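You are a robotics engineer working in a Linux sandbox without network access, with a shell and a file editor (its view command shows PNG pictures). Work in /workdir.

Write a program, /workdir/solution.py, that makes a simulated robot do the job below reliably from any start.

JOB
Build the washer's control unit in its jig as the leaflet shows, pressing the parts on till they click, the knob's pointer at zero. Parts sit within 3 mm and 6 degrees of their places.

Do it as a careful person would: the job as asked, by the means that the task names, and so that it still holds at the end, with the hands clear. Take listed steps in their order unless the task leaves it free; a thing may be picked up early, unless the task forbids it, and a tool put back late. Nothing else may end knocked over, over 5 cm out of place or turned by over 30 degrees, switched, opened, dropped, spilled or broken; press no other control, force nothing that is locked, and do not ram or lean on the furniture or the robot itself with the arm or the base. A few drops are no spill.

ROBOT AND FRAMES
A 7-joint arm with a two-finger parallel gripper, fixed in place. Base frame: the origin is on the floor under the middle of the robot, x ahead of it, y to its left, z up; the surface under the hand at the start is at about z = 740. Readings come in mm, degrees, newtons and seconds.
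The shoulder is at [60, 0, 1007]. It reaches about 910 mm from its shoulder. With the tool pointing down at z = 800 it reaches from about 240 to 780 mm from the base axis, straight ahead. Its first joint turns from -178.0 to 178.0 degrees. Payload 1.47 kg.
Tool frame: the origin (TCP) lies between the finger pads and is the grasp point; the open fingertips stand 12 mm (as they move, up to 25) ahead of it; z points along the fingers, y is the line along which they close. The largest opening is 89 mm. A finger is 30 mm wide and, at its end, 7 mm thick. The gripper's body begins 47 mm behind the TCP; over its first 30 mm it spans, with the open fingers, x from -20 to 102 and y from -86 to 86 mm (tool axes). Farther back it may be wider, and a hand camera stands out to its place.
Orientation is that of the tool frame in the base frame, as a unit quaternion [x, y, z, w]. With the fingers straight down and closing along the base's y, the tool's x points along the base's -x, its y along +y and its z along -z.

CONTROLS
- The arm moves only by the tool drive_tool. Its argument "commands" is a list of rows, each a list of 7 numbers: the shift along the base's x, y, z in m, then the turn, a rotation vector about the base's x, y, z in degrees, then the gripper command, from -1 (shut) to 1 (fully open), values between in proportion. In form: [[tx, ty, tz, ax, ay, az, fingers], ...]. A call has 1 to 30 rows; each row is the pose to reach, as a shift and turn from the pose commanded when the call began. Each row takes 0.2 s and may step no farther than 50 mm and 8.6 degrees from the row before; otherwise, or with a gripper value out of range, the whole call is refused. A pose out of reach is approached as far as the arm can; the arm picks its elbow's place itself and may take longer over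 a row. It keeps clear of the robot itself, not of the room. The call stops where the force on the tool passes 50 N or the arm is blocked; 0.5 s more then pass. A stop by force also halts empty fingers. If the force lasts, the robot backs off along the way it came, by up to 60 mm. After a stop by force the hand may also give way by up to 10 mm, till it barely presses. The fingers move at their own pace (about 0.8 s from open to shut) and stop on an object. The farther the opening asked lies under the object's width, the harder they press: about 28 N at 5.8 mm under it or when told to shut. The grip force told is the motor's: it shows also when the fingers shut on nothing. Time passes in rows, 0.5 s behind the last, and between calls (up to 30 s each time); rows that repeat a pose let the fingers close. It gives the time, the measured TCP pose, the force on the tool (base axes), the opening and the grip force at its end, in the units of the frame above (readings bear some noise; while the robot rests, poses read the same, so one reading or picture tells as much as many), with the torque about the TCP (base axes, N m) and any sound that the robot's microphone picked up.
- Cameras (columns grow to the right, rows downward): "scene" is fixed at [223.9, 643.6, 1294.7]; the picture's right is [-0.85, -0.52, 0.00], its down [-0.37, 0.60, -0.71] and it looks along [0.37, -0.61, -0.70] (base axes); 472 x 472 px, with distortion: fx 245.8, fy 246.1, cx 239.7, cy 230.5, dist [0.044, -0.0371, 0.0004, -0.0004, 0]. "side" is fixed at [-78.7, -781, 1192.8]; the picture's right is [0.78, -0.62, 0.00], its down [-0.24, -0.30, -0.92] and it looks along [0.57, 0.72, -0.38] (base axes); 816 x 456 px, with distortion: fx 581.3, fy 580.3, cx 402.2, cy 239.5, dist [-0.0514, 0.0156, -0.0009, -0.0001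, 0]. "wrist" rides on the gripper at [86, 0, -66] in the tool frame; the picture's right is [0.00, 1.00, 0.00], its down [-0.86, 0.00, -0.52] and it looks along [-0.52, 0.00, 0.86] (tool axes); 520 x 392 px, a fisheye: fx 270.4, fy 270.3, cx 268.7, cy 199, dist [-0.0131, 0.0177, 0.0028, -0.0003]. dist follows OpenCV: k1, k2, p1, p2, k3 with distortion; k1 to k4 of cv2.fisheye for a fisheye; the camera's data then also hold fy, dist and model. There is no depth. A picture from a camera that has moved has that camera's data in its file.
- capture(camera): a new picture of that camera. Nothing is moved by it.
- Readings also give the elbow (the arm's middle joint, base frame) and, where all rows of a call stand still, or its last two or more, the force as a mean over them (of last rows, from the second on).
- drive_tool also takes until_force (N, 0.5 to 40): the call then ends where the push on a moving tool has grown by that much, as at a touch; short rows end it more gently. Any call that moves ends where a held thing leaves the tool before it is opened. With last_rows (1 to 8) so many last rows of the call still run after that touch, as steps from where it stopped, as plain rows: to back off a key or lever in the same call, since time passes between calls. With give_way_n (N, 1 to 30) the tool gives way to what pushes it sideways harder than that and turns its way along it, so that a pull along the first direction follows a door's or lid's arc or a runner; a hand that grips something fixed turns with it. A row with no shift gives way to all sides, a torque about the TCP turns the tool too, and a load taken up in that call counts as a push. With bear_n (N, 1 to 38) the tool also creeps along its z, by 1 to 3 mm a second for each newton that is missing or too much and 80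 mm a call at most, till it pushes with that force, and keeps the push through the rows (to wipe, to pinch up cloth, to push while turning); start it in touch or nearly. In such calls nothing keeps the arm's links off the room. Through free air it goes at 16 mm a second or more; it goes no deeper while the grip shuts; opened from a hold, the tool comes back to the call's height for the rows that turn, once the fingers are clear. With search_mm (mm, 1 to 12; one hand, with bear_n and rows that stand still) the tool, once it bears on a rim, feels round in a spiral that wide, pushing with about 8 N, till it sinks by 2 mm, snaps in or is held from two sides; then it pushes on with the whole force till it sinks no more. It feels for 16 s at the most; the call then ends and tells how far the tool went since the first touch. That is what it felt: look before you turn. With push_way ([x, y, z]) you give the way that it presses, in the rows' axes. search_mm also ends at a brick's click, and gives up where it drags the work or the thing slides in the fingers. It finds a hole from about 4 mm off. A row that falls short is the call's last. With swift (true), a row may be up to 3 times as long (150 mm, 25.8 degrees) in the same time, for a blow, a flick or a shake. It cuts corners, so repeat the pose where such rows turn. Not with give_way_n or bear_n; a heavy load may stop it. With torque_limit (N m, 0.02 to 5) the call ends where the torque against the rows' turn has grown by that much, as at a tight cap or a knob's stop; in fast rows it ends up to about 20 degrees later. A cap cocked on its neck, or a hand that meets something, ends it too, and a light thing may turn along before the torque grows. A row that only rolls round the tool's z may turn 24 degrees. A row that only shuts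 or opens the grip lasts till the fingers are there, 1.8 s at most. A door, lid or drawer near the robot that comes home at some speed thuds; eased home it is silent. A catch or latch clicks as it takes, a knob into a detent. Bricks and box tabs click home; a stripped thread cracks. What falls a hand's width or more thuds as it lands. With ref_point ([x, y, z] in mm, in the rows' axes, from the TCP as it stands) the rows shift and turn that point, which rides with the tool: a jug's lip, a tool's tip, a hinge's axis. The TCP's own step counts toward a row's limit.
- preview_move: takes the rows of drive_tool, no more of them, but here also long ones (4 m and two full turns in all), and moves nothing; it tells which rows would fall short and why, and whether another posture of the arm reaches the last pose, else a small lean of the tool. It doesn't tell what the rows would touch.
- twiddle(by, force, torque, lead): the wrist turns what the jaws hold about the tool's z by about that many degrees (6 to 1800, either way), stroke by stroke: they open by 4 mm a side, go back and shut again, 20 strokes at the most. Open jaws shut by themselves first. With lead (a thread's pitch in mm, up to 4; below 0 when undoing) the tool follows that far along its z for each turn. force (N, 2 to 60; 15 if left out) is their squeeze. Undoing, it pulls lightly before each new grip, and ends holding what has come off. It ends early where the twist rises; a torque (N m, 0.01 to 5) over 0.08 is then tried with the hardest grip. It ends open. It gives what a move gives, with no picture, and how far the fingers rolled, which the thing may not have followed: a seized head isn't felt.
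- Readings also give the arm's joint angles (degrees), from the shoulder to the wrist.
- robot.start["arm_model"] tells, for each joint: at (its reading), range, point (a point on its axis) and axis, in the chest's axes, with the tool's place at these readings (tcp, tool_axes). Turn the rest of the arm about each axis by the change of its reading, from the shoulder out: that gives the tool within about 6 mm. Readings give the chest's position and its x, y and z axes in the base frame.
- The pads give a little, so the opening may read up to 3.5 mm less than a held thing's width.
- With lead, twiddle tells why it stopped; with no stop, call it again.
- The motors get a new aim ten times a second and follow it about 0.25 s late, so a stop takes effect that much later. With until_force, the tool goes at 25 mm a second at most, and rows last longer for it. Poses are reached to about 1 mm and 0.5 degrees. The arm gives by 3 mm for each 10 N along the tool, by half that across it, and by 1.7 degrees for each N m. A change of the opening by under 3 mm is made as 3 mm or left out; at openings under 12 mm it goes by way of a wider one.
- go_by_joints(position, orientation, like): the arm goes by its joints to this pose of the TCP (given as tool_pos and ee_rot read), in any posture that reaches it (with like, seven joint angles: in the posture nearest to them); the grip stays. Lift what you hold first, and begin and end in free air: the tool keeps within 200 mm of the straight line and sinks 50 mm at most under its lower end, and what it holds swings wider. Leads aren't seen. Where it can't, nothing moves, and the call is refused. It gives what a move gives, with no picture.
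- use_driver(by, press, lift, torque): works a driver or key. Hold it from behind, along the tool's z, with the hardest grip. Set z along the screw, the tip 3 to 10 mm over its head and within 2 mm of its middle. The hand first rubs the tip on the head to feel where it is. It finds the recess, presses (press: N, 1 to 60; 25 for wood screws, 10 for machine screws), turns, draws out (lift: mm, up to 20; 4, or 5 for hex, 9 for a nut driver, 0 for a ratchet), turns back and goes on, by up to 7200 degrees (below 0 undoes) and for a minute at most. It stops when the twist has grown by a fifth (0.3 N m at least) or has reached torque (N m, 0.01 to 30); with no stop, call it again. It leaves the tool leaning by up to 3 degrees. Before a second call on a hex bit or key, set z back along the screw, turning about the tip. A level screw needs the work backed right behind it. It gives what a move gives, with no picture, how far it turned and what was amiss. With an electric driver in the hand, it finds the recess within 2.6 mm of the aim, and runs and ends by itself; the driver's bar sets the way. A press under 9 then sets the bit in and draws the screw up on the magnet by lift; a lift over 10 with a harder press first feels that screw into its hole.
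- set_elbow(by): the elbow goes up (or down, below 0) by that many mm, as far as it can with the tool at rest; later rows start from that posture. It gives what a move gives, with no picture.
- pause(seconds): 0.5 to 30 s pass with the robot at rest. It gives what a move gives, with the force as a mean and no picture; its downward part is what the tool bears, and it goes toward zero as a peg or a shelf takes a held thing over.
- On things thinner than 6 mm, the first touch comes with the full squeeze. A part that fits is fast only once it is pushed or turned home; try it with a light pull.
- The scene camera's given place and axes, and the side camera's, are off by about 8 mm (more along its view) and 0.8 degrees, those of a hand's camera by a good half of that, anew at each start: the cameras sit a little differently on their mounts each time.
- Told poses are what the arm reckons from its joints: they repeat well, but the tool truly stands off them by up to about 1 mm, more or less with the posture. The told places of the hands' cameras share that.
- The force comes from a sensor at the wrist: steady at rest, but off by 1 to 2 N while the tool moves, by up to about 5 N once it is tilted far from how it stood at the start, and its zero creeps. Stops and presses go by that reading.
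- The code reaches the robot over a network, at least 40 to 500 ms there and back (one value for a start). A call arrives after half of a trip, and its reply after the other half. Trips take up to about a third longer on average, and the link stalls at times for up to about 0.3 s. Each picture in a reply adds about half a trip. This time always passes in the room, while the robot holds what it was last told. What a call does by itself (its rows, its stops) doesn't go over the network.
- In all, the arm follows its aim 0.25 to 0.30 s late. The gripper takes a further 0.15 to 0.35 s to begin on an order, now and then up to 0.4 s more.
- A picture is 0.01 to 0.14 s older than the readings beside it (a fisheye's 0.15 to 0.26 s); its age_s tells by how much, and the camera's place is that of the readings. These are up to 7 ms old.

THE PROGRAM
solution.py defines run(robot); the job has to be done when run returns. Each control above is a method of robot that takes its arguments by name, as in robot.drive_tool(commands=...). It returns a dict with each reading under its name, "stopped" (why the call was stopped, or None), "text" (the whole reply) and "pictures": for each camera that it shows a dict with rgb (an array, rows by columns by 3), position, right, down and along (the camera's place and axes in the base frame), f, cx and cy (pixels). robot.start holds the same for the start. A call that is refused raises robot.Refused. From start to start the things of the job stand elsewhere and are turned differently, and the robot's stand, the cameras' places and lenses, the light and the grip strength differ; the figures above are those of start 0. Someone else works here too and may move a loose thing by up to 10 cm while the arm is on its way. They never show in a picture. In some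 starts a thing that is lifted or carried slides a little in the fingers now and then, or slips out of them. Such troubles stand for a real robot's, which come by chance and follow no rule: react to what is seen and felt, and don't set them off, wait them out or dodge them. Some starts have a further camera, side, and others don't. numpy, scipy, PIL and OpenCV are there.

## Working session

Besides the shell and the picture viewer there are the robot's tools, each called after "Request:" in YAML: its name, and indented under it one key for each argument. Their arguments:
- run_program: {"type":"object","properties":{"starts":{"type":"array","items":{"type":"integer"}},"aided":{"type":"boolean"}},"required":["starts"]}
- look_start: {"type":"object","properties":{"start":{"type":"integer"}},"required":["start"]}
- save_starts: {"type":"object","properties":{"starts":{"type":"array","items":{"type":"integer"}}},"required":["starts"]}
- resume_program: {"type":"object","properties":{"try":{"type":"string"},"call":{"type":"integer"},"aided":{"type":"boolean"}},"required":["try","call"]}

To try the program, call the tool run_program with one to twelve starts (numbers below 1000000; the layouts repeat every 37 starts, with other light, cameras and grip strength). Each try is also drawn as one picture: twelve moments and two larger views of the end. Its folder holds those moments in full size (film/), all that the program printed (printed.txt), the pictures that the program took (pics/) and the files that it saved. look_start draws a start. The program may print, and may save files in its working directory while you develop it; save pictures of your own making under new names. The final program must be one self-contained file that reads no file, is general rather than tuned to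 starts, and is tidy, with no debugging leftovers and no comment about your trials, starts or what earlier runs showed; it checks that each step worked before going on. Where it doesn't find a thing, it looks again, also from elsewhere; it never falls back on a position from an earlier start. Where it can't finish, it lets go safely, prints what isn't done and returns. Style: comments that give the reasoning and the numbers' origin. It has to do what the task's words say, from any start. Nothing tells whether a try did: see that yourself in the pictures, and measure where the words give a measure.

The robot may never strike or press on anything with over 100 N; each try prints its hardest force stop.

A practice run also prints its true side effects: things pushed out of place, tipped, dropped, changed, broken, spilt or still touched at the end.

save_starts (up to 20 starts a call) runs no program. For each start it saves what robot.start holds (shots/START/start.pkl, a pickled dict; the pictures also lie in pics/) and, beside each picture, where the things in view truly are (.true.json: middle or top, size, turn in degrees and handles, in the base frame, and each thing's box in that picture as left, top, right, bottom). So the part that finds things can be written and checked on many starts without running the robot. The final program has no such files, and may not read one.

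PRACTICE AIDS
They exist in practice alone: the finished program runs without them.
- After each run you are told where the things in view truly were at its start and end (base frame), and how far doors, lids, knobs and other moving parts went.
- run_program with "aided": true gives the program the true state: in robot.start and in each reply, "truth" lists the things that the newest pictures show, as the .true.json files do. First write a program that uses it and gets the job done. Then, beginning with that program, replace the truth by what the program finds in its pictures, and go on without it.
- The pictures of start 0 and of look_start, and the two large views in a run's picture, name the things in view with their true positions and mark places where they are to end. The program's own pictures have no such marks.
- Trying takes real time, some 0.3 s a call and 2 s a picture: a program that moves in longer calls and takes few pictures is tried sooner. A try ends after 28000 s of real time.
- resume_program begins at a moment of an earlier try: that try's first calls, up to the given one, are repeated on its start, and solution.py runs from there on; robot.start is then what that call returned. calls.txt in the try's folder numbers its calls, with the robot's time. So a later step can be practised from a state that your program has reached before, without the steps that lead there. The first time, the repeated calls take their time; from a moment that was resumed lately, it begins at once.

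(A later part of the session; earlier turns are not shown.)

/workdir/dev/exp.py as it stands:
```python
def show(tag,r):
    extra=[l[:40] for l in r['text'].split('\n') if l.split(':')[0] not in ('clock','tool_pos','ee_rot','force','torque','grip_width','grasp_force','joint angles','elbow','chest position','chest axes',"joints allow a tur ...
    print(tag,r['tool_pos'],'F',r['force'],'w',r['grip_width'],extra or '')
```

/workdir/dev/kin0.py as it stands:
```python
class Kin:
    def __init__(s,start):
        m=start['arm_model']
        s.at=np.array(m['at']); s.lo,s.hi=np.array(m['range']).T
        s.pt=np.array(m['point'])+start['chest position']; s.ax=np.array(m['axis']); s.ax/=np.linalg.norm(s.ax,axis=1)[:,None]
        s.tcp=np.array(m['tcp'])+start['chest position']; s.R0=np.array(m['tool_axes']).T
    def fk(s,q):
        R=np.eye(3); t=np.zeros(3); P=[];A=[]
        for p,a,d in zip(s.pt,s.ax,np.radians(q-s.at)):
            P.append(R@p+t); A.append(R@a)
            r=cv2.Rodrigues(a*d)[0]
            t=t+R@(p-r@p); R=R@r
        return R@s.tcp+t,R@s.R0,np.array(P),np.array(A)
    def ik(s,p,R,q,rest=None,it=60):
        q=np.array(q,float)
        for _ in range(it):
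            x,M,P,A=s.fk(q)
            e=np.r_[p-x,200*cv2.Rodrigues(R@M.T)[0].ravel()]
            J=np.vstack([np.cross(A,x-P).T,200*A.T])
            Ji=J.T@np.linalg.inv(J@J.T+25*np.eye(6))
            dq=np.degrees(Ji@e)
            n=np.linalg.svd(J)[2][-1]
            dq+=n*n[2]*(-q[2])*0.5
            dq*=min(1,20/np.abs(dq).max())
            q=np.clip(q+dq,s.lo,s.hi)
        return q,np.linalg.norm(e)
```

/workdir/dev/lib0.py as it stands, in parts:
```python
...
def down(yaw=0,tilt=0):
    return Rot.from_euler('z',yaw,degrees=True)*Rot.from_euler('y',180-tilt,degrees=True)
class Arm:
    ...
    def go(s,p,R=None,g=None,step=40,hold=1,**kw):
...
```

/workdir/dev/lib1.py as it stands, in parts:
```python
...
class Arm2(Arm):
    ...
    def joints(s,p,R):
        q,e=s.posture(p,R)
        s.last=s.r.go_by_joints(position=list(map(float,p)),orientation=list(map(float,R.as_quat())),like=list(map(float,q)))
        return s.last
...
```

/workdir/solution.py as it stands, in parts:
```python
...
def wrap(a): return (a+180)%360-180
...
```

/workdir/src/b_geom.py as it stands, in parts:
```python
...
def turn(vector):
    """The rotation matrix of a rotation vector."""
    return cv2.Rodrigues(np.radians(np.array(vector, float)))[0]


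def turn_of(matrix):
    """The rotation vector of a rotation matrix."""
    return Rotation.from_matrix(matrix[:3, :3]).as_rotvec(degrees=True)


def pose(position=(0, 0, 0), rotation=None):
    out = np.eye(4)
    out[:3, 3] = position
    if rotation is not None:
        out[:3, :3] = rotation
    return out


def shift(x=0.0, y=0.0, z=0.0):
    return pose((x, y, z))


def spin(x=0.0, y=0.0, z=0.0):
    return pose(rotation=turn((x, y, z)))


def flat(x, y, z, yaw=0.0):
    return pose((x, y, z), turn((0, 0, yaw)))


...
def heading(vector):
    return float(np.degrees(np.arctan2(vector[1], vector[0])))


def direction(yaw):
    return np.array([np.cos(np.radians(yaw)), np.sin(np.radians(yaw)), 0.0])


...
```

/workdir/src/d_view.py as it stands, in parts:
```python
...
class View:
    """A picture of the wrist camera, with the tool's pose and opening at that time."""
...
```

Request:
resume_program:
  try: "007_start0"
  call: 77

```text
start 0: the program ran to its end; ended at 185 s after 74 calls; force stops 0; side effects: wj unit housing is still touched; wj capacitor is still touched; picture: runs/009_start0/film.png
truly, at the start (base frame, mm): unit housing middle [369.0, 383.0, 748.0], turned -81.0 degrees; circuit board middle [633.0, 288.0, 750.0], turned -90.0 degrees; purple capacitor middle [289.0, -95.0, 749.0], turned -39.0 degrees; selector switch middle [383.0, -198.0, 751.0], turned -52.0 degrees; display module middle [331.0, -402.0, 748.0], turned 121.0 degrees; buzzer middle [374.0, -265.0, 748.0], turned 59.0 degrees; relay middle [277.0, 116.0, 748.0], turned 42.0 degrees; relay middle [512.0, -169.0, 748.0], turned 64.0 degrees; relay middle [549.0, -402.0, 748.0], turned -109.0 degrees; fascia middle [520.0, 349.0, 753.0],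 turned -78.0 degrees; display bezel middle [443.0, -296.0, 744.0], turned -121.0 degrees; dial ring middle [314.0, -34.0, 744.0], turned 108.0 degrees; programme knob middle [459.0, -219.0, 752.0], turned 119.0 degrees; red button cap middle [431.0, -166.0, 746.0], turned -44.0 degrees; grey button cap middle [582.0, -118.0, 746.0], turned -96.0 degrees; grey button cap middle [313.0, 19.0, 746.0], turned -167.0 degrees
truly, at the end (base frame, mm): unit housing middle [454.0, 51.0, 759.0], turned -90.0 degrees; circuit board middle [454.0, 41.0, 767.0], turned -90.0 degrees; purple capacitor middle [453.0, 150.0, 769.0], turned 11.0 degrees; selector switch middle [383.0, -198.0, 751.0], turned -52.0 degrees; display module middle [331.0, -402.0, 748.0], turned 121.0 degrees; buzzer middle [374.0, -265.0, 748.0], turned 59.0 degrees; relay middle [277.0, 116.0, 748.0], turned 42.0 degrees; relay middle [512.0, -169.0, 748.0], turned 64.0 degrees; relay middle [549.0, -402.0, 748.0], turned -109.0 degrees; fascia middle [520.0, 349.0, 753.0], turned -78.0 degrees; display bezel middle [443.0, -296.0, 744.0], turned -121.0 degrees; dial ring middle [314.0, -34.0, 744.0], turned 108.0 degrees; programme knob middle [459.0, -219.0, 752.0], turned 119.0 degrees; red button cap middle [431.0, -166.0, 746.0], turned -44.0 degrees; grey button cap middle [582.0, -118.0, 746.0], turned -96.0 degrees; grey button cap middle [313.0, 19.0, 746.0], turned -167.0 degrees
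(-4, 0) from [450.9 148.7 796.6] [451.5, 149.0, 795.3] F [-2.0, -0.2, 8.0] w 15.5 
(-3, 0) from [451.9 148.9 797.4] [452.0, 148.9, 795.5] F [-2.0, -0.5, 6.5] w 15.5 
(-2, 0) from [452.2 149.3 796.9] [453.1, 149.5, 795.3] F [-2.4, -0.7, 6.7] w 15.5 
(-1, 0) from [453.2 149.9 796.4] [453.8, 149.6, 791.7] F [-1.5, -1.0, 4.9] w 15.5 
(0, 0) from [454.3 148.9 797.5] [454.0, 149.8, 791.7] F [0.1, 0.3, 0.0] w 15.5 
(1, 0) from [455.4 149.1 796.7] [456.1, 149.3, 794.7] F [-1.1, -0.1, 6.1] w 15.5 
(2, 0) from [457.  148.5 796.6] [457.7, 149.0, 795.6] F [-1.9, -0.7, 6.6] w 15.5 
(3, 0) from [458.5 149.1 796.8] [459.1, 149.3, 795.4] F [-2.0, -0.3, 8.0] w 15.5 
(4, 0) from [458.2 148.8 797.5] [458.7, 148.9, 795.6] F [-1.8, -0.7, 6.5] w 15.5 
(0, -4) from [454.9 145.1 797.3] [455.7, 145.3, 795.3] F [-2.4, -1.0, 6.7] w 15.5 
(0, -3) from [453.6 146.2 797.5] [454.4, 146.4, 795.4] F [-2.4, -0.8, 6.7] w 15.5 
(0, -2) from [454.5 148.  796.8] [454.6, 147.4, 795.4] F [-1.9, -0.1, 8.3] w 15.5 
(0, -1) from [453.8 148.6 796.2] [454.3, 148.3, 795.3] F [-3.7, -1.3, 9.5] w 15.5 
(0, 1) from [454.2 151.  796.4] [455.2, 150.6, 793.8] F [0.7, 0.3, 3.5] w 15.5 
(0, 2) from [454.2 151.4 796.7] [455.3, 150.9, 794.0] F [-0.5, -0.8, 3.5] w 15.5 
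(0, 3) from [454.2 152.  796.4] [455.2, 152.2, 795.0] F [-1.7, -2.0, 7.1] w 15.5 
(0, 4) from [454.3 152.9 797.5] [454.9, 153.0, 795.5] F [-2.3, -0.5, 6.9] w 15.5 
search [453.3, 150.3, 791.8] F [-0.3, -0.5, 1.5] w 15.5 ['the tool went since the first touch: [-4', 'stopped in row 3: it sank and bears agai']
clock: 182.1
tool_pos: [453.3, 150.3, 791.8]
ee_rot: [-0.705, 0.71, -0.002, -0.001]
force: [-0.3, -0.5, 1.5]
mean force: [-0.32, -0.74, 8.71]
torque: [-0.03, 0.03, 0.01]
grip_width: 15.5
grasp_force: 27.6
joint angles: [20.2, 9.1, 0.8, 139.0, -0.6, 32.0, 111.8]
elbow: [152.0, 34.0, 1288.1]
joints allow a turn about the tool's z of: [70.0, -330.0]
the tool went since the first touch: [-4.2, -0.4, -2.9]
chest position: [0.1, 0.0, 1006.8]
chest axes: [[1.0, 0.0, 0.0], [0.0, 1.0, 0.0], [0.0, 0.0, 1.0]]
stops so far: 1, the hardest at 50 N
stopped in row 3: it sank and bears again, or is held from two sides; the commanded pose is now the measured one
ease [453.3, 150.3, 791.8] F [0.0, -0.4, 0.9] w 15.5 
ease [453.3, 150.3, 791.8] F [0.2, -0.1, 0.3] w 15.5 
ease [453.3, 150.3, 791.8] F [-0.1, -0.1, 0.2] w 15.5
```

```bash
cd /workdir && cat dev/lib0.py dev/kin0.py dev/lib1.py dev/exp.py > solution.py; cat >> solution.py <<'E'
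def run(robot):
    a=Arm2(robot); a.g=-1
    def rows(l,tag=None,**kw):
        a.last=robot.drive_tool(commands=[[x/1000,y/1000,z/1000,0,0,0,a.g] for x,y,z in l],**kw)
        if tag: show(tag,a.last)
    for _ in range(3): rows([np.array([454.2,150.,797.])-a.p])
    rows([(0,0,-k) for k in range(1,6)],'in')
    for k in range(12):
        rows([(-.5,-.18,-1.5)],'step')
        if 'snap' in a.last['text'] or a.last['force'][2]>34: break
    rows([(.5*(k+1),.18*(k+1),1.5*(k+1))],'back')
    a.g=-.4; rows([(0,0,0)]); rows([(0,0,45)]); a.g=-1; rows([(0,0,30)])
    out=[]
    for p in ([350,-150],[480,-100-250],[680,-290]):
        a.joints([*p,850],down(90)); a.go([*p,768],down(90)); a.go([*p,768],down(90))
        rows([(0,0,-k) for k in range(1,8)],until_force=2); print(a.last['joint angles']); show('touch',a.last)
        u=np.array([p[0]-60,p[1],0.]); u/=np.linalg.norm(u)
        p0=a.p
        for dr,dz in ((0,-2),(0,-2),(0,-2),(-1,0),(-1,0),(-1,-2),(-1,-2),(-1,-2),(5,12)):
            rows([u*dr+[0,0,dz]]); F=np.array(a.last['force'])
            print((dr,dz),round((a.p-p0)@u,1),round((a.p-p0)[2],1),'Fr %.1f Fz %.1f'%(F@u,F[2]),end=' | ')
        print()
        rows([(0,0,0)]*6,'bear+give',bear_n=20,give_way_n=1)
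        print(a.last['ee_rot'])
        a.go(a.p+[0,0,80])
E
```

```text
(no output)
```

Request:
resume_program:
  try: "007_start0"
  call: 77

```text
start 0: the program ran to its end; ended at 164 s after 61 calls; force stops 0; side effects: none; picture: runs/010_start0/film.png
truly, at the start (base frame, mm): unit housing middle [369.0, 383.0, 748.0], turned -81.0 degrees; circuit board middle [633.0, 288.0, 750.0], turned -90.0 degrees; purple capacitor middle [289.0, -95.0, 749.0], turned -39.0 degrees; selector switch middle [383.0, -198.0, 751.0], turned -52.0 degrees; display module middle [331.0, -402.0, 748.0], turned 121.0 degrees; buzzer middle [374.0, -265.0, 748.0], turned 59.0 degrees; relay middle [277.0, 116.0, 748.0], turned 42.0 degrees; relay middle [512.0, -169.0, 748.0], turned 64.0 degrees; relay middle [549.0, -402.0, 748.0], turned -109.0 degrees; fascia middle [520.0, 349.0, 753.0], turned -78.0 degrees; display bezel middle [443.0, -296.0, 744.0], turned -121.0 degrees; dial ring middle [314.0, -34.0, 744.0], turned 108.0 degrees; programme knob middle [459.0, -219.0, 752.0], turned 119.0 degrees; red button cap middle [431.0, -166.0, 746.0], turned -44.0 degrees; grey button cap middle [582.0, -118.0, 746.0], turned -96.0 degrees; grey button cap middle [313.0, 19.0, 746.0], turned -167.0 degrees
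truly, at the end (base frame, mm): unit housing middle [454.0, 51.0, 759.0], turned -90.0 degrees; circuit board middle [454.0, 41.0, 767.0], turned -90.0 degrees; purple capacitor middle [454.0, 150.0, 768.0], turned 11.0 degrees; selector switch middle [383.0, -198.0, 751.0], turned -52.0 degrees; display module middle [331.0, -402.0, 748.0], turned 121.0 degrees; buzzer middle [374.0, -265.0, 748.0], turned 59.0 degrees; relay middle [277.0, 116.0, 748.0], turned 42.0 degrees; relay middle [512.0, -169.0, 748.0], turned 64.0 degrees; relay middle [549.0, -402.0, 748.0], turned -109.0 degrees; fascia middle [520.0, 349.0, 753.0], turned -78.0 degrees; display bezel middle [443.0, -296.0, 744.0], turned -121.0 degrees; dial ring middle [314.0, -34.0, 744.0], turned 108.0 degrees; programme knob middle [459.0, -219.0, 752.0], turned 119.0 degrees; red button cap middle [431.0, -166.0, 746.0], turned -44.0 degrees; grey button cap middle [582.0, -118.0, 746.0], turned -96.0 degrees; grey button cap middle [313.0, 19.0, 746.0], turned -167.0 degrees
in [454.4, 150.1, 794.0] F [0.4, -0.1, 3.1] w 15.5 
step [454.4, 150.1, 793.9] F [-0.1, -1.2, 5.9] w 15.5 
step [454.4, 150.2, 793.9] F [-0.8, -1.5, 8.0] w 15.5 
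step [454.5, 150.2, 793.7] F [-1.0, -1.4, 11.2] w 15.5 
step [453.7, 150.1, 791.6] F [-1.1, -1.9, 10.9] w 15.5 
step [453.7, 150.2, 791.6] F [-0.6, -1.5, 12.5] w 15.5 
step [453.7, 150.1, 791.5] F [-0.9, -1.3, 15.9] w 15.5 
step [453.8, 150.1, 791.4] F [-1.9, -1.8, 18.5] w 15.5 
step [453.9, 149.5, 790.1] F [-0.8, -1.9, 19.0] w 15.5 ['heard: snap']
back [453.7, 149.7, 790.9] F [2.7, -0.4, -1.8] w 15.5 
[-26.8, -0.3, -0.4, 158.4, -1.3, 21.8, 63.8]
touch [350.2, -150.3, 764.8] F [-0.2, 0.3, 0.4] w 0.0 ['stopped in row 6: the force on the tool ']
(0, -2) 0.1 -0.1 Fr -1.7 Fz 5.4 | (0, -2) 0.2 -0.2 Fr -3.8 Fz 10.7 | (0, -2) 0.2 -0.2 Fr -6.2 Fz 16.8 | (-1, 0) 0.2 -0.2 Fr -4.9 Fz 16.0 | (-1, 0) 0.1 -0.2 Fr -2.7 Fz 14.2 | (-1, -2) 0.1 -0.2 Fr -3.3 Fz 18.9 | (-1, -2) 0.0 -0.2 Fr -4.6 Fz 23.7 | (-1, -2) 0.0 -0.2 Fr -5.2 Fz 28.3 | (5, 12) -0.1 -0.1 Fr -0.6 Fz 1.1 | 
bear+give [350.2, -150.6, 764.6] F [-0.5, 2.0, 19.3] w 0.0 
[0.708, -0.706, 0.003, -0.002]
[-37.0, 31.1, -2.8, 110.4, 2.1, 38.3, 48.8]
touch [480.5, -349.4, 764.6] F [-0.2, 0.3, 0.4] w 0.0 ['stopped in row 6: the force on the tool ']
(0, -2) 0.1 -0.1 Fr -1.7 Fz 3.8 | (0, -2) 0.1 -0.1 Fr -3.8 Fz 7.6 | (0, -2) 0.1 -0.2 Fr -6.1 Fz 11.4 | (-1, 0) 0.1 -0.2 Fr -3.8 Fz 10.4 | (-1, 0) 0.1 -0.2 Fr -3.7 Fz 10.4 | (-1, -2) 0.1 -0.2 Fr -3.5 Fz 13.3 | (-1, -2) -0.0 -0.2 Fr -3.1 Fz 15.8 | (-1, -2) -0.0 -0.2 Fr -2.9 Fz 18.7 | (5, 12) -0.4 0.1 Fr -0.0 Fz 0.9 | 
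bear+give [479.6, -350.1, 764.6] F [-0.2, -0.7, 16.9] w 0.0 
[0.709, -0.705, 0.001, -0.001]
[-23.8, 57.0, -2.2, 64.2, 2.6, 58.6, 63.4]
touch [680.1, -289.7, 764.6] F [0.0, 0.3, 0.7] w 0.0 ['stopped in row 6: the force on the tool ']
(0, -2) 0.2 -0.1 Fr -1.5 Fz 3.1 | (0, -2) 0.3 -0.1 Fr -3.3 Fz 6.3 | (0, -2) 0.5 -0.1 Fr -5.3 Fz 9.1 | (-1, 0) 0.5 -0.1 Fr -2.4 Fz 8.0 | (-1, 0) 0.4 -0.1 Fr -0.5 Fz 6.9 | (-1, -2) 0.3 -0.1 Fr 0.7 Fz 8.4 | (-1, -2) 0.2 -0.1 Fr 1.4 Fz 10.6 | (-1, -2) 0.2 -0.1 Fr 1.2 Fz 12.9 | (5, 12) 0.2 0.0 Fr -0.6 Fz 1.3 | 
bear+give [680.7, -290.1, 764.4] F [0.1, 0.0, 17.5] w 0.0 
[0.708, -0.707, 0.004, -0.003]
```

```bash
cd /workdir
cat > src/e_kin.py <<'E'

# ---------------------------------------------------------------- the arm

class Kinematics:
    """The arm's joints, from the model in robot.start."""

    # With the elbow bent less than 42 degrees the arm is within 10 mm of full
    # stretch and no longer follows a straight line well.
    LEAST_BEND = 42.0

    def __init__(self, start):
        model, chest = start['arm_model'], np.array(start['chest position'])
        self.at = np.array(model['at'])
        self.low, self.high = np.array(model['range']).T + [[3], [-3]]
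        self.low[3] = self.LEAST_BEND
        self.points = np.array(model['point']) + chest
        self.axes = np.array(model['axis']) / np.linalg.norm(model['axis'], axis=1, keepdims=True)
        self.tool = pose(np.array(model['tcp']) + chest, np.array(model['tool_axes']).T)
        self.shoulder = self.points[0]

    def forward(self, joints):
        """The tool's pose, and each joint's place and axis."""
        rotation, offset, points, axes = np.eye(3), np.zeros(3), [], []
        for point, axis, angle in zip(self.points, self.axes, joints - self.at):
            points.append(rotation @ point + offset)
            axes.append(rotation @ axis)
            own = turn(axis * angle)
            offset = offset + rotation @ (point - own @ point)
            rotation = rotation @ own
        return pose(offset, rotation) @ self.tool, np.array(points), np.array(axes)

    def bearing(self, point):
        return heading(point - self.shoulder)

    def radius(self, point):
        return float(np.linalg.norm((point - self.shoulder)[:2]))

    def at_polar(self, radius, bearing, z):
        return np.array([*(self.shoulder + radius * direction(bearing))[:2], z])

    def solve(self, tool):
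        """The elbow-up posture that reaches a pose, or None. The third joint stays at zero."""
        bearing = self.bearing(tool[:3, 3])
        roll = wrap(bearing - heading(tool[:3, 1]) - 90)
        joints, moving = np.array([bearing, 25, 0, 110, 0, 45, roll], float), [0, 1, 3, 4, 5, 6]
        for _ in range(25):
            reached, points, axes = self.forward(joints)
            # 200 mm of lever put turns and shifts on one scale.
            error = np.r_[tool[:3, 3] - reached[:3, 3], 200 * np.radians(turn_of(tool @ reached.T))]
            if np.linalg.norm(error) < 0.3:
                joints[[0, 4, 6]] = wrap(joints[[0, 4, 6]])
                return joints if np.all((joints >= self.low) & (joints <= self.high)) else None
            slopes = np.vstack([np.cross(axes, reached[:3, 3] - points).T, 200 * axes.T])[:, moving]
            step = np.degrees(np.linalg.solve(slopes.T @ slopes + 30 * np.eye(6), slopes.T @ error))
            joints[moving] += step * min(1, 30 / np.abs(step).max())
        return None


def hand(position, yaw, lean=0.0):
    """A tool pose, fingers down, with the camera on the side that yaw names.

    A lean above zero swings the fingertips toward that side and raises the camera.
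    """
    return flat(*position, yaw) @ spin(y=-lean) @ spin(x=180)


class Arm:
    """The robot's controls in terms of poses."""

    def __init__(self, robot):
        self.robot, self.reply = robot, robot.start
        self.kinematics = Kinematics(robot.start)
        self.aim = self.tool
        self.fingers = 1.0
        self.mount = np.eye(4)
        self.clicks = 0

    @property
    def tool(self):
        return pose(self.reply['tool_pos'], Rotation.from_quat(self.reply['ee_rot']).as_matrix())

    @property
    def opening(self):
        return self.reply['grip_width']

    @property
    def joints(self):
        return np.array(self.reply['joint angles'])

    def note(self, reply):
        self.reply = reply
        self.clicks += any(line.startswith('heard') and ('snap' in line or 'click' in line)
                           for line in reply['text'].splitlines())
        if reply['stopped']:
            self.aim = self.tool
        return not reply['stopped']

    def drive(self, poses, **options):
        """One row for each pose. Tells whether the call ran to its end."""
        rows = [[*((p - self.aim)[:3, 3] / 1000), *turn_of(p[:3, :3] @ self.aim[:3, :3].T), self.fingers]
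                for p in poses]
        reply = self.robot.drive_tool(commands=[[float(x) for x in row] for row in rows], **options)
        self.aim = poses[-1]
        return self.note(reply)

    def line(self, target, step=25.0, **options):
        """A straight move. The last row is repeated, so that the arm is at rest for a picture."""
        start = self.aim
        offset, swing = (target - start)[:3, 3], turn_of(target[:3, :3] @ start[:3, :3].T)
        count = int(max(np.linalg.norm(offset) / step, np.linalg.norm(swing) / 7)) + 1
        poses = [pose(start[:3, 3] + offset * k / count, turn(swing * k / count) @ start[:3, :3])
                 for k in range(1, count + 1)] + [target]
        return all(self.drive(poses[k:k + 30], **options) for k in range(0, len(poses), 30))

    def by_joints(self, target, joints):
        reply = self.robot.go_by_joints(
            position=target[:3, 3].tolist(), like=joints.tolist(),
            orientation=Rotation.from_matrix(target[:3, :3]).as_quat().tolist())
        self.aim = target
        return self.note(reply)

    def look(self):
        reply = self.robot.capture(camera='wrist')
        return View(reply['pictures']['wrist'], self.tool, self.opening, self.mount)

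E
cat > dev/mk.sh <<'E'
#!/bin/bash
# usage: mk.sh extra.py ... : builds solution.py from src plus the extra files
cd /workdir; cat src/[a-y]_*.py "$@" > solution.py; python3 -m py_compile solution.py
E
chmod +x dev/mk.sh
cat > dev/collect.py <<'E'
import pickle
def run(robot):
    a=Arm(robot); k=a.kinematics; out=[]
    CAM=np.array([86,0,-66.])
    for r,lean,bs in ((470,20,(85,40,-5,-50)),(570,45,(-50,-15,20,55,90))):
        for b in bs:
            t=hand(k.at_polar(r,b,1040),b,lean)@shift(*-CAM)
            q=k.solve(t); a.by_joints(t,q); a.drive([t])
            r_=robot.capture(camera='wrist')
            out.append({'pic':r_['pictures']['wrist'],'tool_pos':a.reply['tool_pos'],'ee_rot':a.reply['ee_rot'],'w':a.opening})
    print(a.reply['clock'],list(r_.keys()))
    pickle.dump(out,open('survey.pkl','wb'))
E
python3 - <<'E'
import sys; sys.path.insert(0,'/workdir/dev')
from core import *
k=Kinematics(pickle.load(open('/workdir/shots/0/start.pkl','rb')))
for r,lean in ((470,20),(570,45)):
    t=hand(k.at_polar(r,30,1040),30,lean)@shift(-86,0,66); t0=time.time(); print(t,k.solve(t),time.time()-t0)
for y in (0,90,170,-90): print(k.solve(hand((500,0,770),y)))
E
sed -i 's/turn_of(tool @ reached.T))\]/turn_of(tool[:3, :3] @ reached[:3, :3].T))]/' src/e_kin.py
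python3 - <<'E'
import sys; sys.path.insert(0,'/workdir/dev')
from core import *
k=Kinematics(pickle.load(open('/workdir/shots/0/start.pkl','rb')))
for r,lean in ((470,20),(570,45)):
    t=hand(k.at_polar(r,30,1040),30,lean)@shift(-86,0,66); t0=time.time(); print(k.solve(t),time.time()-t0)
for y in (0,90,170,-90): print(k.solve(hand((500,0,770),y)))
E
dev/mk.sh dev/collect.py
```

```text
[[  0.81   0.5    0.3  416.69]
 [  0.47  -0.87   0.17 205.88]
 [  0.34   0.    -0.94 948.57]
 [  0.     0.     0.     1.  ]] [ 29.98 -16.67   0.   140.08   0.06  46.77  -0.41] 0.0014560222625732422
[[  0.61   0.5    0.61 541.49]
 [  0.35  -0.87   0.35 277.93]
 [  0.71   0.    -0.71 932.52]
 [  0.     0.     0.     1.  ]] [ 29.78  16.17   0.   102.77   0.73  58.56  -1.72] 0.0008323192596435547
[ -0.    14.17   0.   137.61   0.    25.64  -0.  ]
[ -0.    14.17   0.   137.62   0.    25.63 -90.  ]
[  -0.     14.17    0.    137.62    0.     25.63 -170.  ]
[ -0.    14.17   0.   137.62   0.    25.63  89.99]
[ 30.   -22.72   0.   149.49   0.01  33.23  -0.01] 0.0016133785247802734
[ 30.     4.09   0.   142.23  -0.01 -11.32   0.01] 0.0010192394256591797
[ -0.    15.13   0.   135.25   0.    29.62  -0.  ]
[  0.    15.13   0.   135.25   0.    29.62 -90.  ]
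[  -0.     15.13    0.    135.25    0.     29.62 -170.  ]
[ -0.    15.13   0.   135.25   0.    29.62  90.  ]
```

```bash
cd /workdir && ls && ls src dev runs && wc -l src/*.py dev/*.py
```

```text
__pycache__
dev
pics
runs
shots
solution.py
src
start0
tmp
dev:
ba.py
collect.py
core.py
dims.py
exp.py
kin0.py
lib0.py
lib1.py
meas.py
mk.sh

runs:
003_start2
004_start0
005_start0
006_start0
007_start0
008_start0
009_start0
010_start0

src:
a_head.py
b_geom.py
c_shape.py
d_view.py
e_kin.py
    4 src/a_head.py
   74 src/b_geom.py
   98 src/c_shape.py
  160 src/d_view.py
  125 src/e_kin.py
   74 dev/ba.py
   12 dev/collect.py
   29 dev/core.py
   43 dev/dims.py
    3 dev/exp.py
   26 dev/kin0.py
   42 dev/lib0.py
   40 dev/lib1.py
   34 dev/meas.py
  764 total
```

```bash
cd /workdir && cat src/a_head.py src/b_geom.py src/c_shape.py src/d_view.py
```

```text
import numpy as np
import cv2
from scipy.spatial.transform import Rotation


# ---------------------------------------------------------------- geometry
# Poses are 4 x 4 matrices, lengths are in mm and angles in degrees.

UP = np.array([0.0, 0.0, 1.0])


def turn(vector):
    """The rotation matrix of a rotation vector."""
    return cv2.Rodrigues(np.radians(np.array(vector, float)))[0]


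def turn_of(matrix):
    """The rotation vector of a rotation matrix."""
    return Rotation.from_matrix(matrix[:3, :3]).as_rotvec(degrees=True)


def pose(position=(0, 0, 0), rotation=None):
    out = np.eye(4)
    out[:3, 3] = position
    if rotation is not None:
        out[:3, :3] = rotation
    return out


def shift(x=0.0, y=0.0, z=0.0):
    return pose((x, y, z))


def spin(x=0.0, y=0.0, z=0.0):
    return pose(rotation=turn((x, y, z)))


def flat(x, y, z, yaw=0.0):
    return pose((x, y, z), turn((0, 0, yaw)))


def inverse(frame):
    return pose(-frame[:3, :3].T @ frame[:3, 3], frame[:3, :3].T)


def apply(frame, points):
    return np.asarray(points, float) @ frame[:3, :3].T + frame[:3, 3]


def nudged(frame, step):
    """The frame shifted by step[:3] and turned by step[3:], in its own axes."""
    return frame @ pose(step[:3], turn(step[3:6]))


def wrap(angle, period=360.0):
    return (angle + period / 2) % period - period / 2


def heading(vector):
    return float(np.degrees(np.arctan2(vector[1], vector[0])))


def direction(yaw):
    return np.array([np.cos(np.radians(yaw)), np.sin(np.radians(yaw)), 0.0])


def yaw_of(frame):
    return heading(frame[:3, 0])


def angle_between(a, b):
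    return float(np.degrees(np.arccos(np.clip(np.dot(a, b), -1, 1))))


def gap(a, b):
    """The distance of two poses, seen from above."""
    return float(np.linalg.norm(a[:2, 3] - b[:2, 3]))


# ---------------------------------------------------------------- shapes

class Shape:
    """A rigid thing as the camera sees it: its edges, and the solids that hide them."""

    def __init__(self, spacing=1.0):
        self.spacing = spacing
        self.points, self.tangents, self.flanks = [], [], []
        self.boxes, self.drums = [], []

    def line(self, a, b):
        a, b = np.array(a, float), np.array(b, float)
        length = np.linalg.norm(b - a)
        count = max(2, int(length / self.spacing))
        # Corners are blurred in a picture, so the samples keep 0.8 mm off them.
        along = np.linspace(0.8, length - 0.8, count)[:, None] / length
        self.points.append(a + along * (b - a))
        self.tangents.append(np.tile((b - a) / length, (count, 1)))
        return self

    def outline(self, corners, z):
        for a, b in zip(corners, corners[1:] + corners[:1]):
            self.line((*a, z), (*b, z))
        return self

    def rectangle(self, x, y, length, width, z):
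        return self.outline([(x + i * length / 2, y + j * width / 2) for i, j in CORNERS], z)

    def circle(self, x, y, diameter, z):
        count = max(16, int(np.pi * diameter / self.spacing))
        a = np.linspace(0, 2 * np.pi, count, endpoint=False)
        self.points.append(np.c_[x + diameter / 2 * np.cos(a), y + diameter / 2 * np.sin(a), 0 * a + z])
        self.tangents.append(np.c_[-np.sin(a), np.cos(a), 0 * a])
        return self

    def solid(self, x, y, length, width, low, high):
        self.boxes.append([[x - length / 2, y - width / 2, low], [x + length / 2, y + width / 2, high]])
        return self

    def box(self, x, y, length, width, low, high, foot=True):
        self.rectangle(x, y, length, width, high)
        if foot:
            self.rectangle(x, y, length, width, low)
        if high - low > 4:
            for i, j in CORNERS:
                corner = (x + i * length / 2, y + j * width / 2)
                self.line((*corner, low), (*corner, high))
        return self.solid(x, y, length, width, low, high)

    def drum(self, x, y, diameter, low, high, foot=True):
        self.circle(x, y, diameter, high)
        if foot:
            self.circle(x, y, diameter, low)
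        self.flanks.append((x, y, diameter / 2, low, high))
        self.drums.append((x, y, diameter / 2, low, high))
        return self

    def hides(self, eye, points, margin=-0.15):
        """Which of the points the solids, grown by the margin, hide from the eye."""
        ray = points - eye
        ray = np.where(np.abs(ray) < 1e-9, 1e-9, ray)
        hidden = np.zeros(len(points), bool)
        for low, high in self.boxes:
            a, b = (np.array(low) - margin - eye) / ray, (np.array(high) + margin - eye) / ray
            enter, leave = np.minimum(a, b).max(1), np.maximum(a, b).min(1)
            hidden |= (enter < leave) & (enter < 1) & (leave > 0)
        for x, y, radius, low, high in self.drums:
            off = eye[:2] - (x, y)
            square = (ray[:, :2] ** 2).sum(1)
            middle = -(ray[:, :2] @ off) / square
            spread = middle ** 2 - (off @ off - (radius + margin) ** 2) / square
            half = np.sqrt(np.maximum(spread, 0))
            a, b = (low - margin - eye[2]) / ray[:, 2], (high + margin - eye[2]) / ray[:, 2]
            enter = np.maximum(middle - half, np.minimum(a, b))
            leave = np.minimum(middle + half, np.maximum(a, b))
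            hidden |= (spread > 0) & (enter < leave) & (enter < 1) & (leave > 0)
        return hidden

    def edges(self, eye):
        """The points, tangents and edge numbers of what the eye sees."""
        points, tangents = list(self.points), list(self.tangents)
        for x, y, radius, low, high in self.flanks:
            distance = np.hypot(eye[0] - x, eye[1] - y)
            if distance > 1.5 * radius and high - low > 2:
                z = np.linspace(low + 0.8, high - 0.8, max(2, int((high - low) / self.spacing)))
                for side in (-1, 1):
                    a = np.arctan2(eye[1] - y, eye[0] - x) + side * np.arccos(radius / distance)
                    points.append(np.c_[0 * z + x + radius * np.cos(a), 0 * z + y + radius * np.sin(a), z])
                    tangents.append(np.tile(UP, (len(z), 1)))
        number = np.concatenate([np.full(len(p), i) for i, p in enumerate(points)])
        points, tangents = np.vstack(points), np.vstack(tangents)
        seen = ~self.hides(eye, points)
        return points[seen], tangents[seen], number[seen]


CORNERS = ((-1, -1), (1, -1), (1, 1), (-1, 1))


# ---------------------------------------------------------------- pictures

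# How far the fingertips stand ahead of the TCP at each opening, found by
# touching the bench with them.
TIP_DEPTH = ((0, 8, 18, 31, 44, 58, 71, 89), (24.5, 25.0, 25.3, 24.9, 23.9, 21.7, 18.5, 12.3))


def tip_depth(opening):
    return float(np.interp(opening, *TIP_DEPTH))


def finger_solids(opening):
    """The fingers and their links in the tool frame (30 mm wide, 7 mm thick at the end)."""
    tip, solids = tip_depth(opening), Shape()
    for side in (-1, 1):
        solids.solid(0, side * (opening / 2 + 4), 30, 8, tip - 60, tip)
        solids.solid(0, side * (opening / 2 + 20), 38, 32, -70, tip - 42)
    return solids.solid(0, 0, 76, 170, -110, -47)


class View:
    """A picture of the wrist camera, with the tool's pose and opening at that time."""

    def __init__(self, picture, tool, opening, mount):
        self.rgb = picture['rgb']
        # The square root evens out the grain between dark and bright parts.
        self.tones = cv2.GaussianBlur(np.sqrt(self.rgb.astype(np.float32) + 6) * 16, (0, 0), 0.6)
        self.focal = np.array([picture['f'], picture['fy']])
        self.centre = np.array([picture['cx'], picture['cy']])
        self.dist = np.array(picture['dist'], float)
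        axes = np.stack([picture[name] for name in ('right', 'down', 'along')], 1)
        self.told = pose(picture['position'], Rotation.from_matrix(axes).as_matrix())
        self.tool, self.opening = tool, opening
        self.fingers = finger_solids(opening)
        self.remount(mount)

    def remount(self, mount):
        """Corrects the told camera pose by the mounting error."""
        self.camera = self.told @ mount
        self.eye = self.camera[:3, 3]

    def bend(self, angle):
        square = angle ** 2
        return angle * (1 + square * np.polyval(self.dist[::-1], square))

    def project(self, points, camera=None):
        camera = self.camera if camera is None else camera
        local = (points - camera[:3, 3]) @ camera[:3, :3]
        off_axis = np.hypot(local[..., 0], local[..., 1]) + 1e-9
        scale = self.bend(np.minimum(np.arctan2(off_axis, local[..., 2]), 1.5)) / off_axis
        return self.centre + self.focal * local[..., :2] * scale[..., None]

    def rays(self, pixels):
        local = (np.asarray(pixels, float) - self.centre) / self.focal
        bent = np.linalg.norm(local, axis=-1, keepdims=True) + 1e-9
        angle = bent
        for _ in range(6):
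            angle = angle + bent - self.bend(angle)
        return np.concatenate([local / bent * np.sin(angle), np.cos(angle)], -1) @ self.camera[:3, :3].T

    def on_level(self, pixels, z):
        rays = self.rays(pixels)
        return self.eye + rays * (z - self.eye[2]) / np.minimum(rays[..., 2:], -1e-3)

    def inside(self, pixels, border=5):
        """Whether pixels lie in the picture and in the lens's image circle."""
        rows, columns = self.rgb.shape[:2]
        u, v = pixels[..., 0], pixels[..., 1]
        return ((u > border) & (u < columns - 1 - border) & (v > border) & (v < rows - 1 - border)
                & (np.hypot(u - columns / 2, v - rows / 2) < 0.53 * columns - border))

    def shows(self, points, margin=1.5):
        to_tool = inverse(self.tool)
        return self.inside(self.project(points)) & ~self.fingers.hides(
            apply(to_tool, self.eye), apply(to_tool, points), margin)

    def sample(self, pixels, image=None):
        pixels = pixels.astype(np.float32)
        return cv2.remap(self.tones if image is None else image, pixels[..., 0], pixels[..., 1],
                         cv2.INTER_LINEAR, borderMode=cv2.BORDER_REPLICATE)


class Edges:
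    """A shape's edges as predicted in one view, and where the picture really has them."""

    STEP = 0.5      # pixels between the samples across an edge
    FAINT = 3.0     # tone steps per pixel that grain and soft shadows reach

    def __init__(self, view, shape, frame, reach, covers=(), margin=1.5):
        points, tangents, number = shape.edges(apply(inverse(frame), view.eye))
        world = apply(frame, points)
        seen = view.shows(world, margin)
        for cover, where in covers:
            to_cover = inverse(where)
            seen &= ~cover.hides(apply(to_cover, view.eye), apply(to_cover, world), 1.0)
        pixels = view.project(world)
        along = (view.project(world + 0.1 * tangents @ frame[:3, :3].T) - pixels) * 10
        stretch = np.linalg.norm(along, axis=1)
        # An edge that points at the camera shrinks to nothing and tells nothing.
        scale = view.focal[0] / np.linalg.norm(world - view.eye, axis=1)
        seen &= stretch > 0.25 * scale
        self.view, self.points, self.number = view, points[seen], number[seen]
        self.normals = along[seen, ::-1] / stretch[seen, None] * (1, -1)
        self.pixels = pixels[seen]
        self.offset = self.weight = self.strength = np.zeros(len(self.points))
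        if len(self.points):
            self.search(reach, np.minimum(1, stretch[seen] / scale[seen]))

    def search(self, reach, foreshortening):
        across = np.arange(-reach - 1, reach + 1.01, self.STEP)
        profile = self.view.sample(self.pixels[:, None] + across[None, :, None] * self.normals[:, None])
        slope = profile[:, 2:] - profile[:, :-2]
        across = across[1:-1]
        # Averaging with the neighbours on the same edge lifts faint edges out of the grain.
        total, count = slope.copy(), np.ones(len(slope))
        for k in (1, 2):
            near = np.linalg.norm(self.pixels[k:] - self.pixels[:-k], axis=1) < 12
            same = (self.number[k:] == self.number[:-k]) & near
            total[k:] += slope[:-k] * same[:, None, None]
            total[:-k] += slope[k:] * same[:, None, None]
            count[k:] += same
            count[:-k] += same
        slope = total / count[:, None, None]
        # Shadows change the brightness alone, so a change of colour counts double.
        grey = slope.mean(2, keepdims=True)
        size = np.sqrt((grey[..., 0] ** 2) + 4 * ((slope - grey) ** 2).mean(2))
        inner = size[:, 1:-1]
        peak = (inner >= size[:, :-2]) & (inner >= size[:, 2:])
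        merit = peak * inner / (inner + 2 * self.FAINT) * np.exp(-0.5 * (across[1:-1] / (0.8 * reach)) ** 2)
        best, row = merit.argmax(1) + 1, np.arange(len(size))
        left, middle, right = size[row, best - 1], size[row, best], size[row, best + 1]
        fraction = np.clip(0.5 * (left - right) / np.minimum(left - 2 * middle + right, -1e-6), -0.5, 0.5)
        self.offset = across[best] + fraction * self.STEP
        self.strength = middle * (merit.max(1) > 0)
        self.weight = foreshortening * self.strength ** 2 / (self.strength ** 2 + (1.5 * self.FAINT) ** 2)

    def misses(self, frame, camera=None):
        """How many pixels the edges of the shape at this frame lie off those found."""
        pixels = self.view.project(apply(frame, self.points), camera)
        return ((pixels - self.pixels) * self.normals).sum(1) - self.offset

    def support(self, frame):
        """For each sample, how well (0 to 1) the picture bears the edge out."""
        clear = self.strength ** 2 / (self.strength ** 2 + self.FAINT ** 2)
        return clear * np.exp(-0.5 * (self.misses(frame) / 0.9) ** 2)


def robust_step(misses, weight, state, spread, softness):
    """Gauss-Newton on edge misses: outliers fade out, and the spread holds the state near zero."""
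    base = misses(state)
    probes = np.eye(len(state)) * 0.01
    slopes = np.stack([(misses(state + probe) - base) / 0.01 for probe in probes], 1)
    step = np.zeros(len(state))
    for _ in range(4):
        trust = weight / (1 + ((base + slopes @ step) / softness) ** 2) ** 2
        normal = slopes.T @ (slopes * trust[:, None]) + np.diag(1 / spread ** 2)
        step = -np.linalg.solve(normal, slopes.T @ (trust * base) + state / spread ** 2)
    return state + step
```

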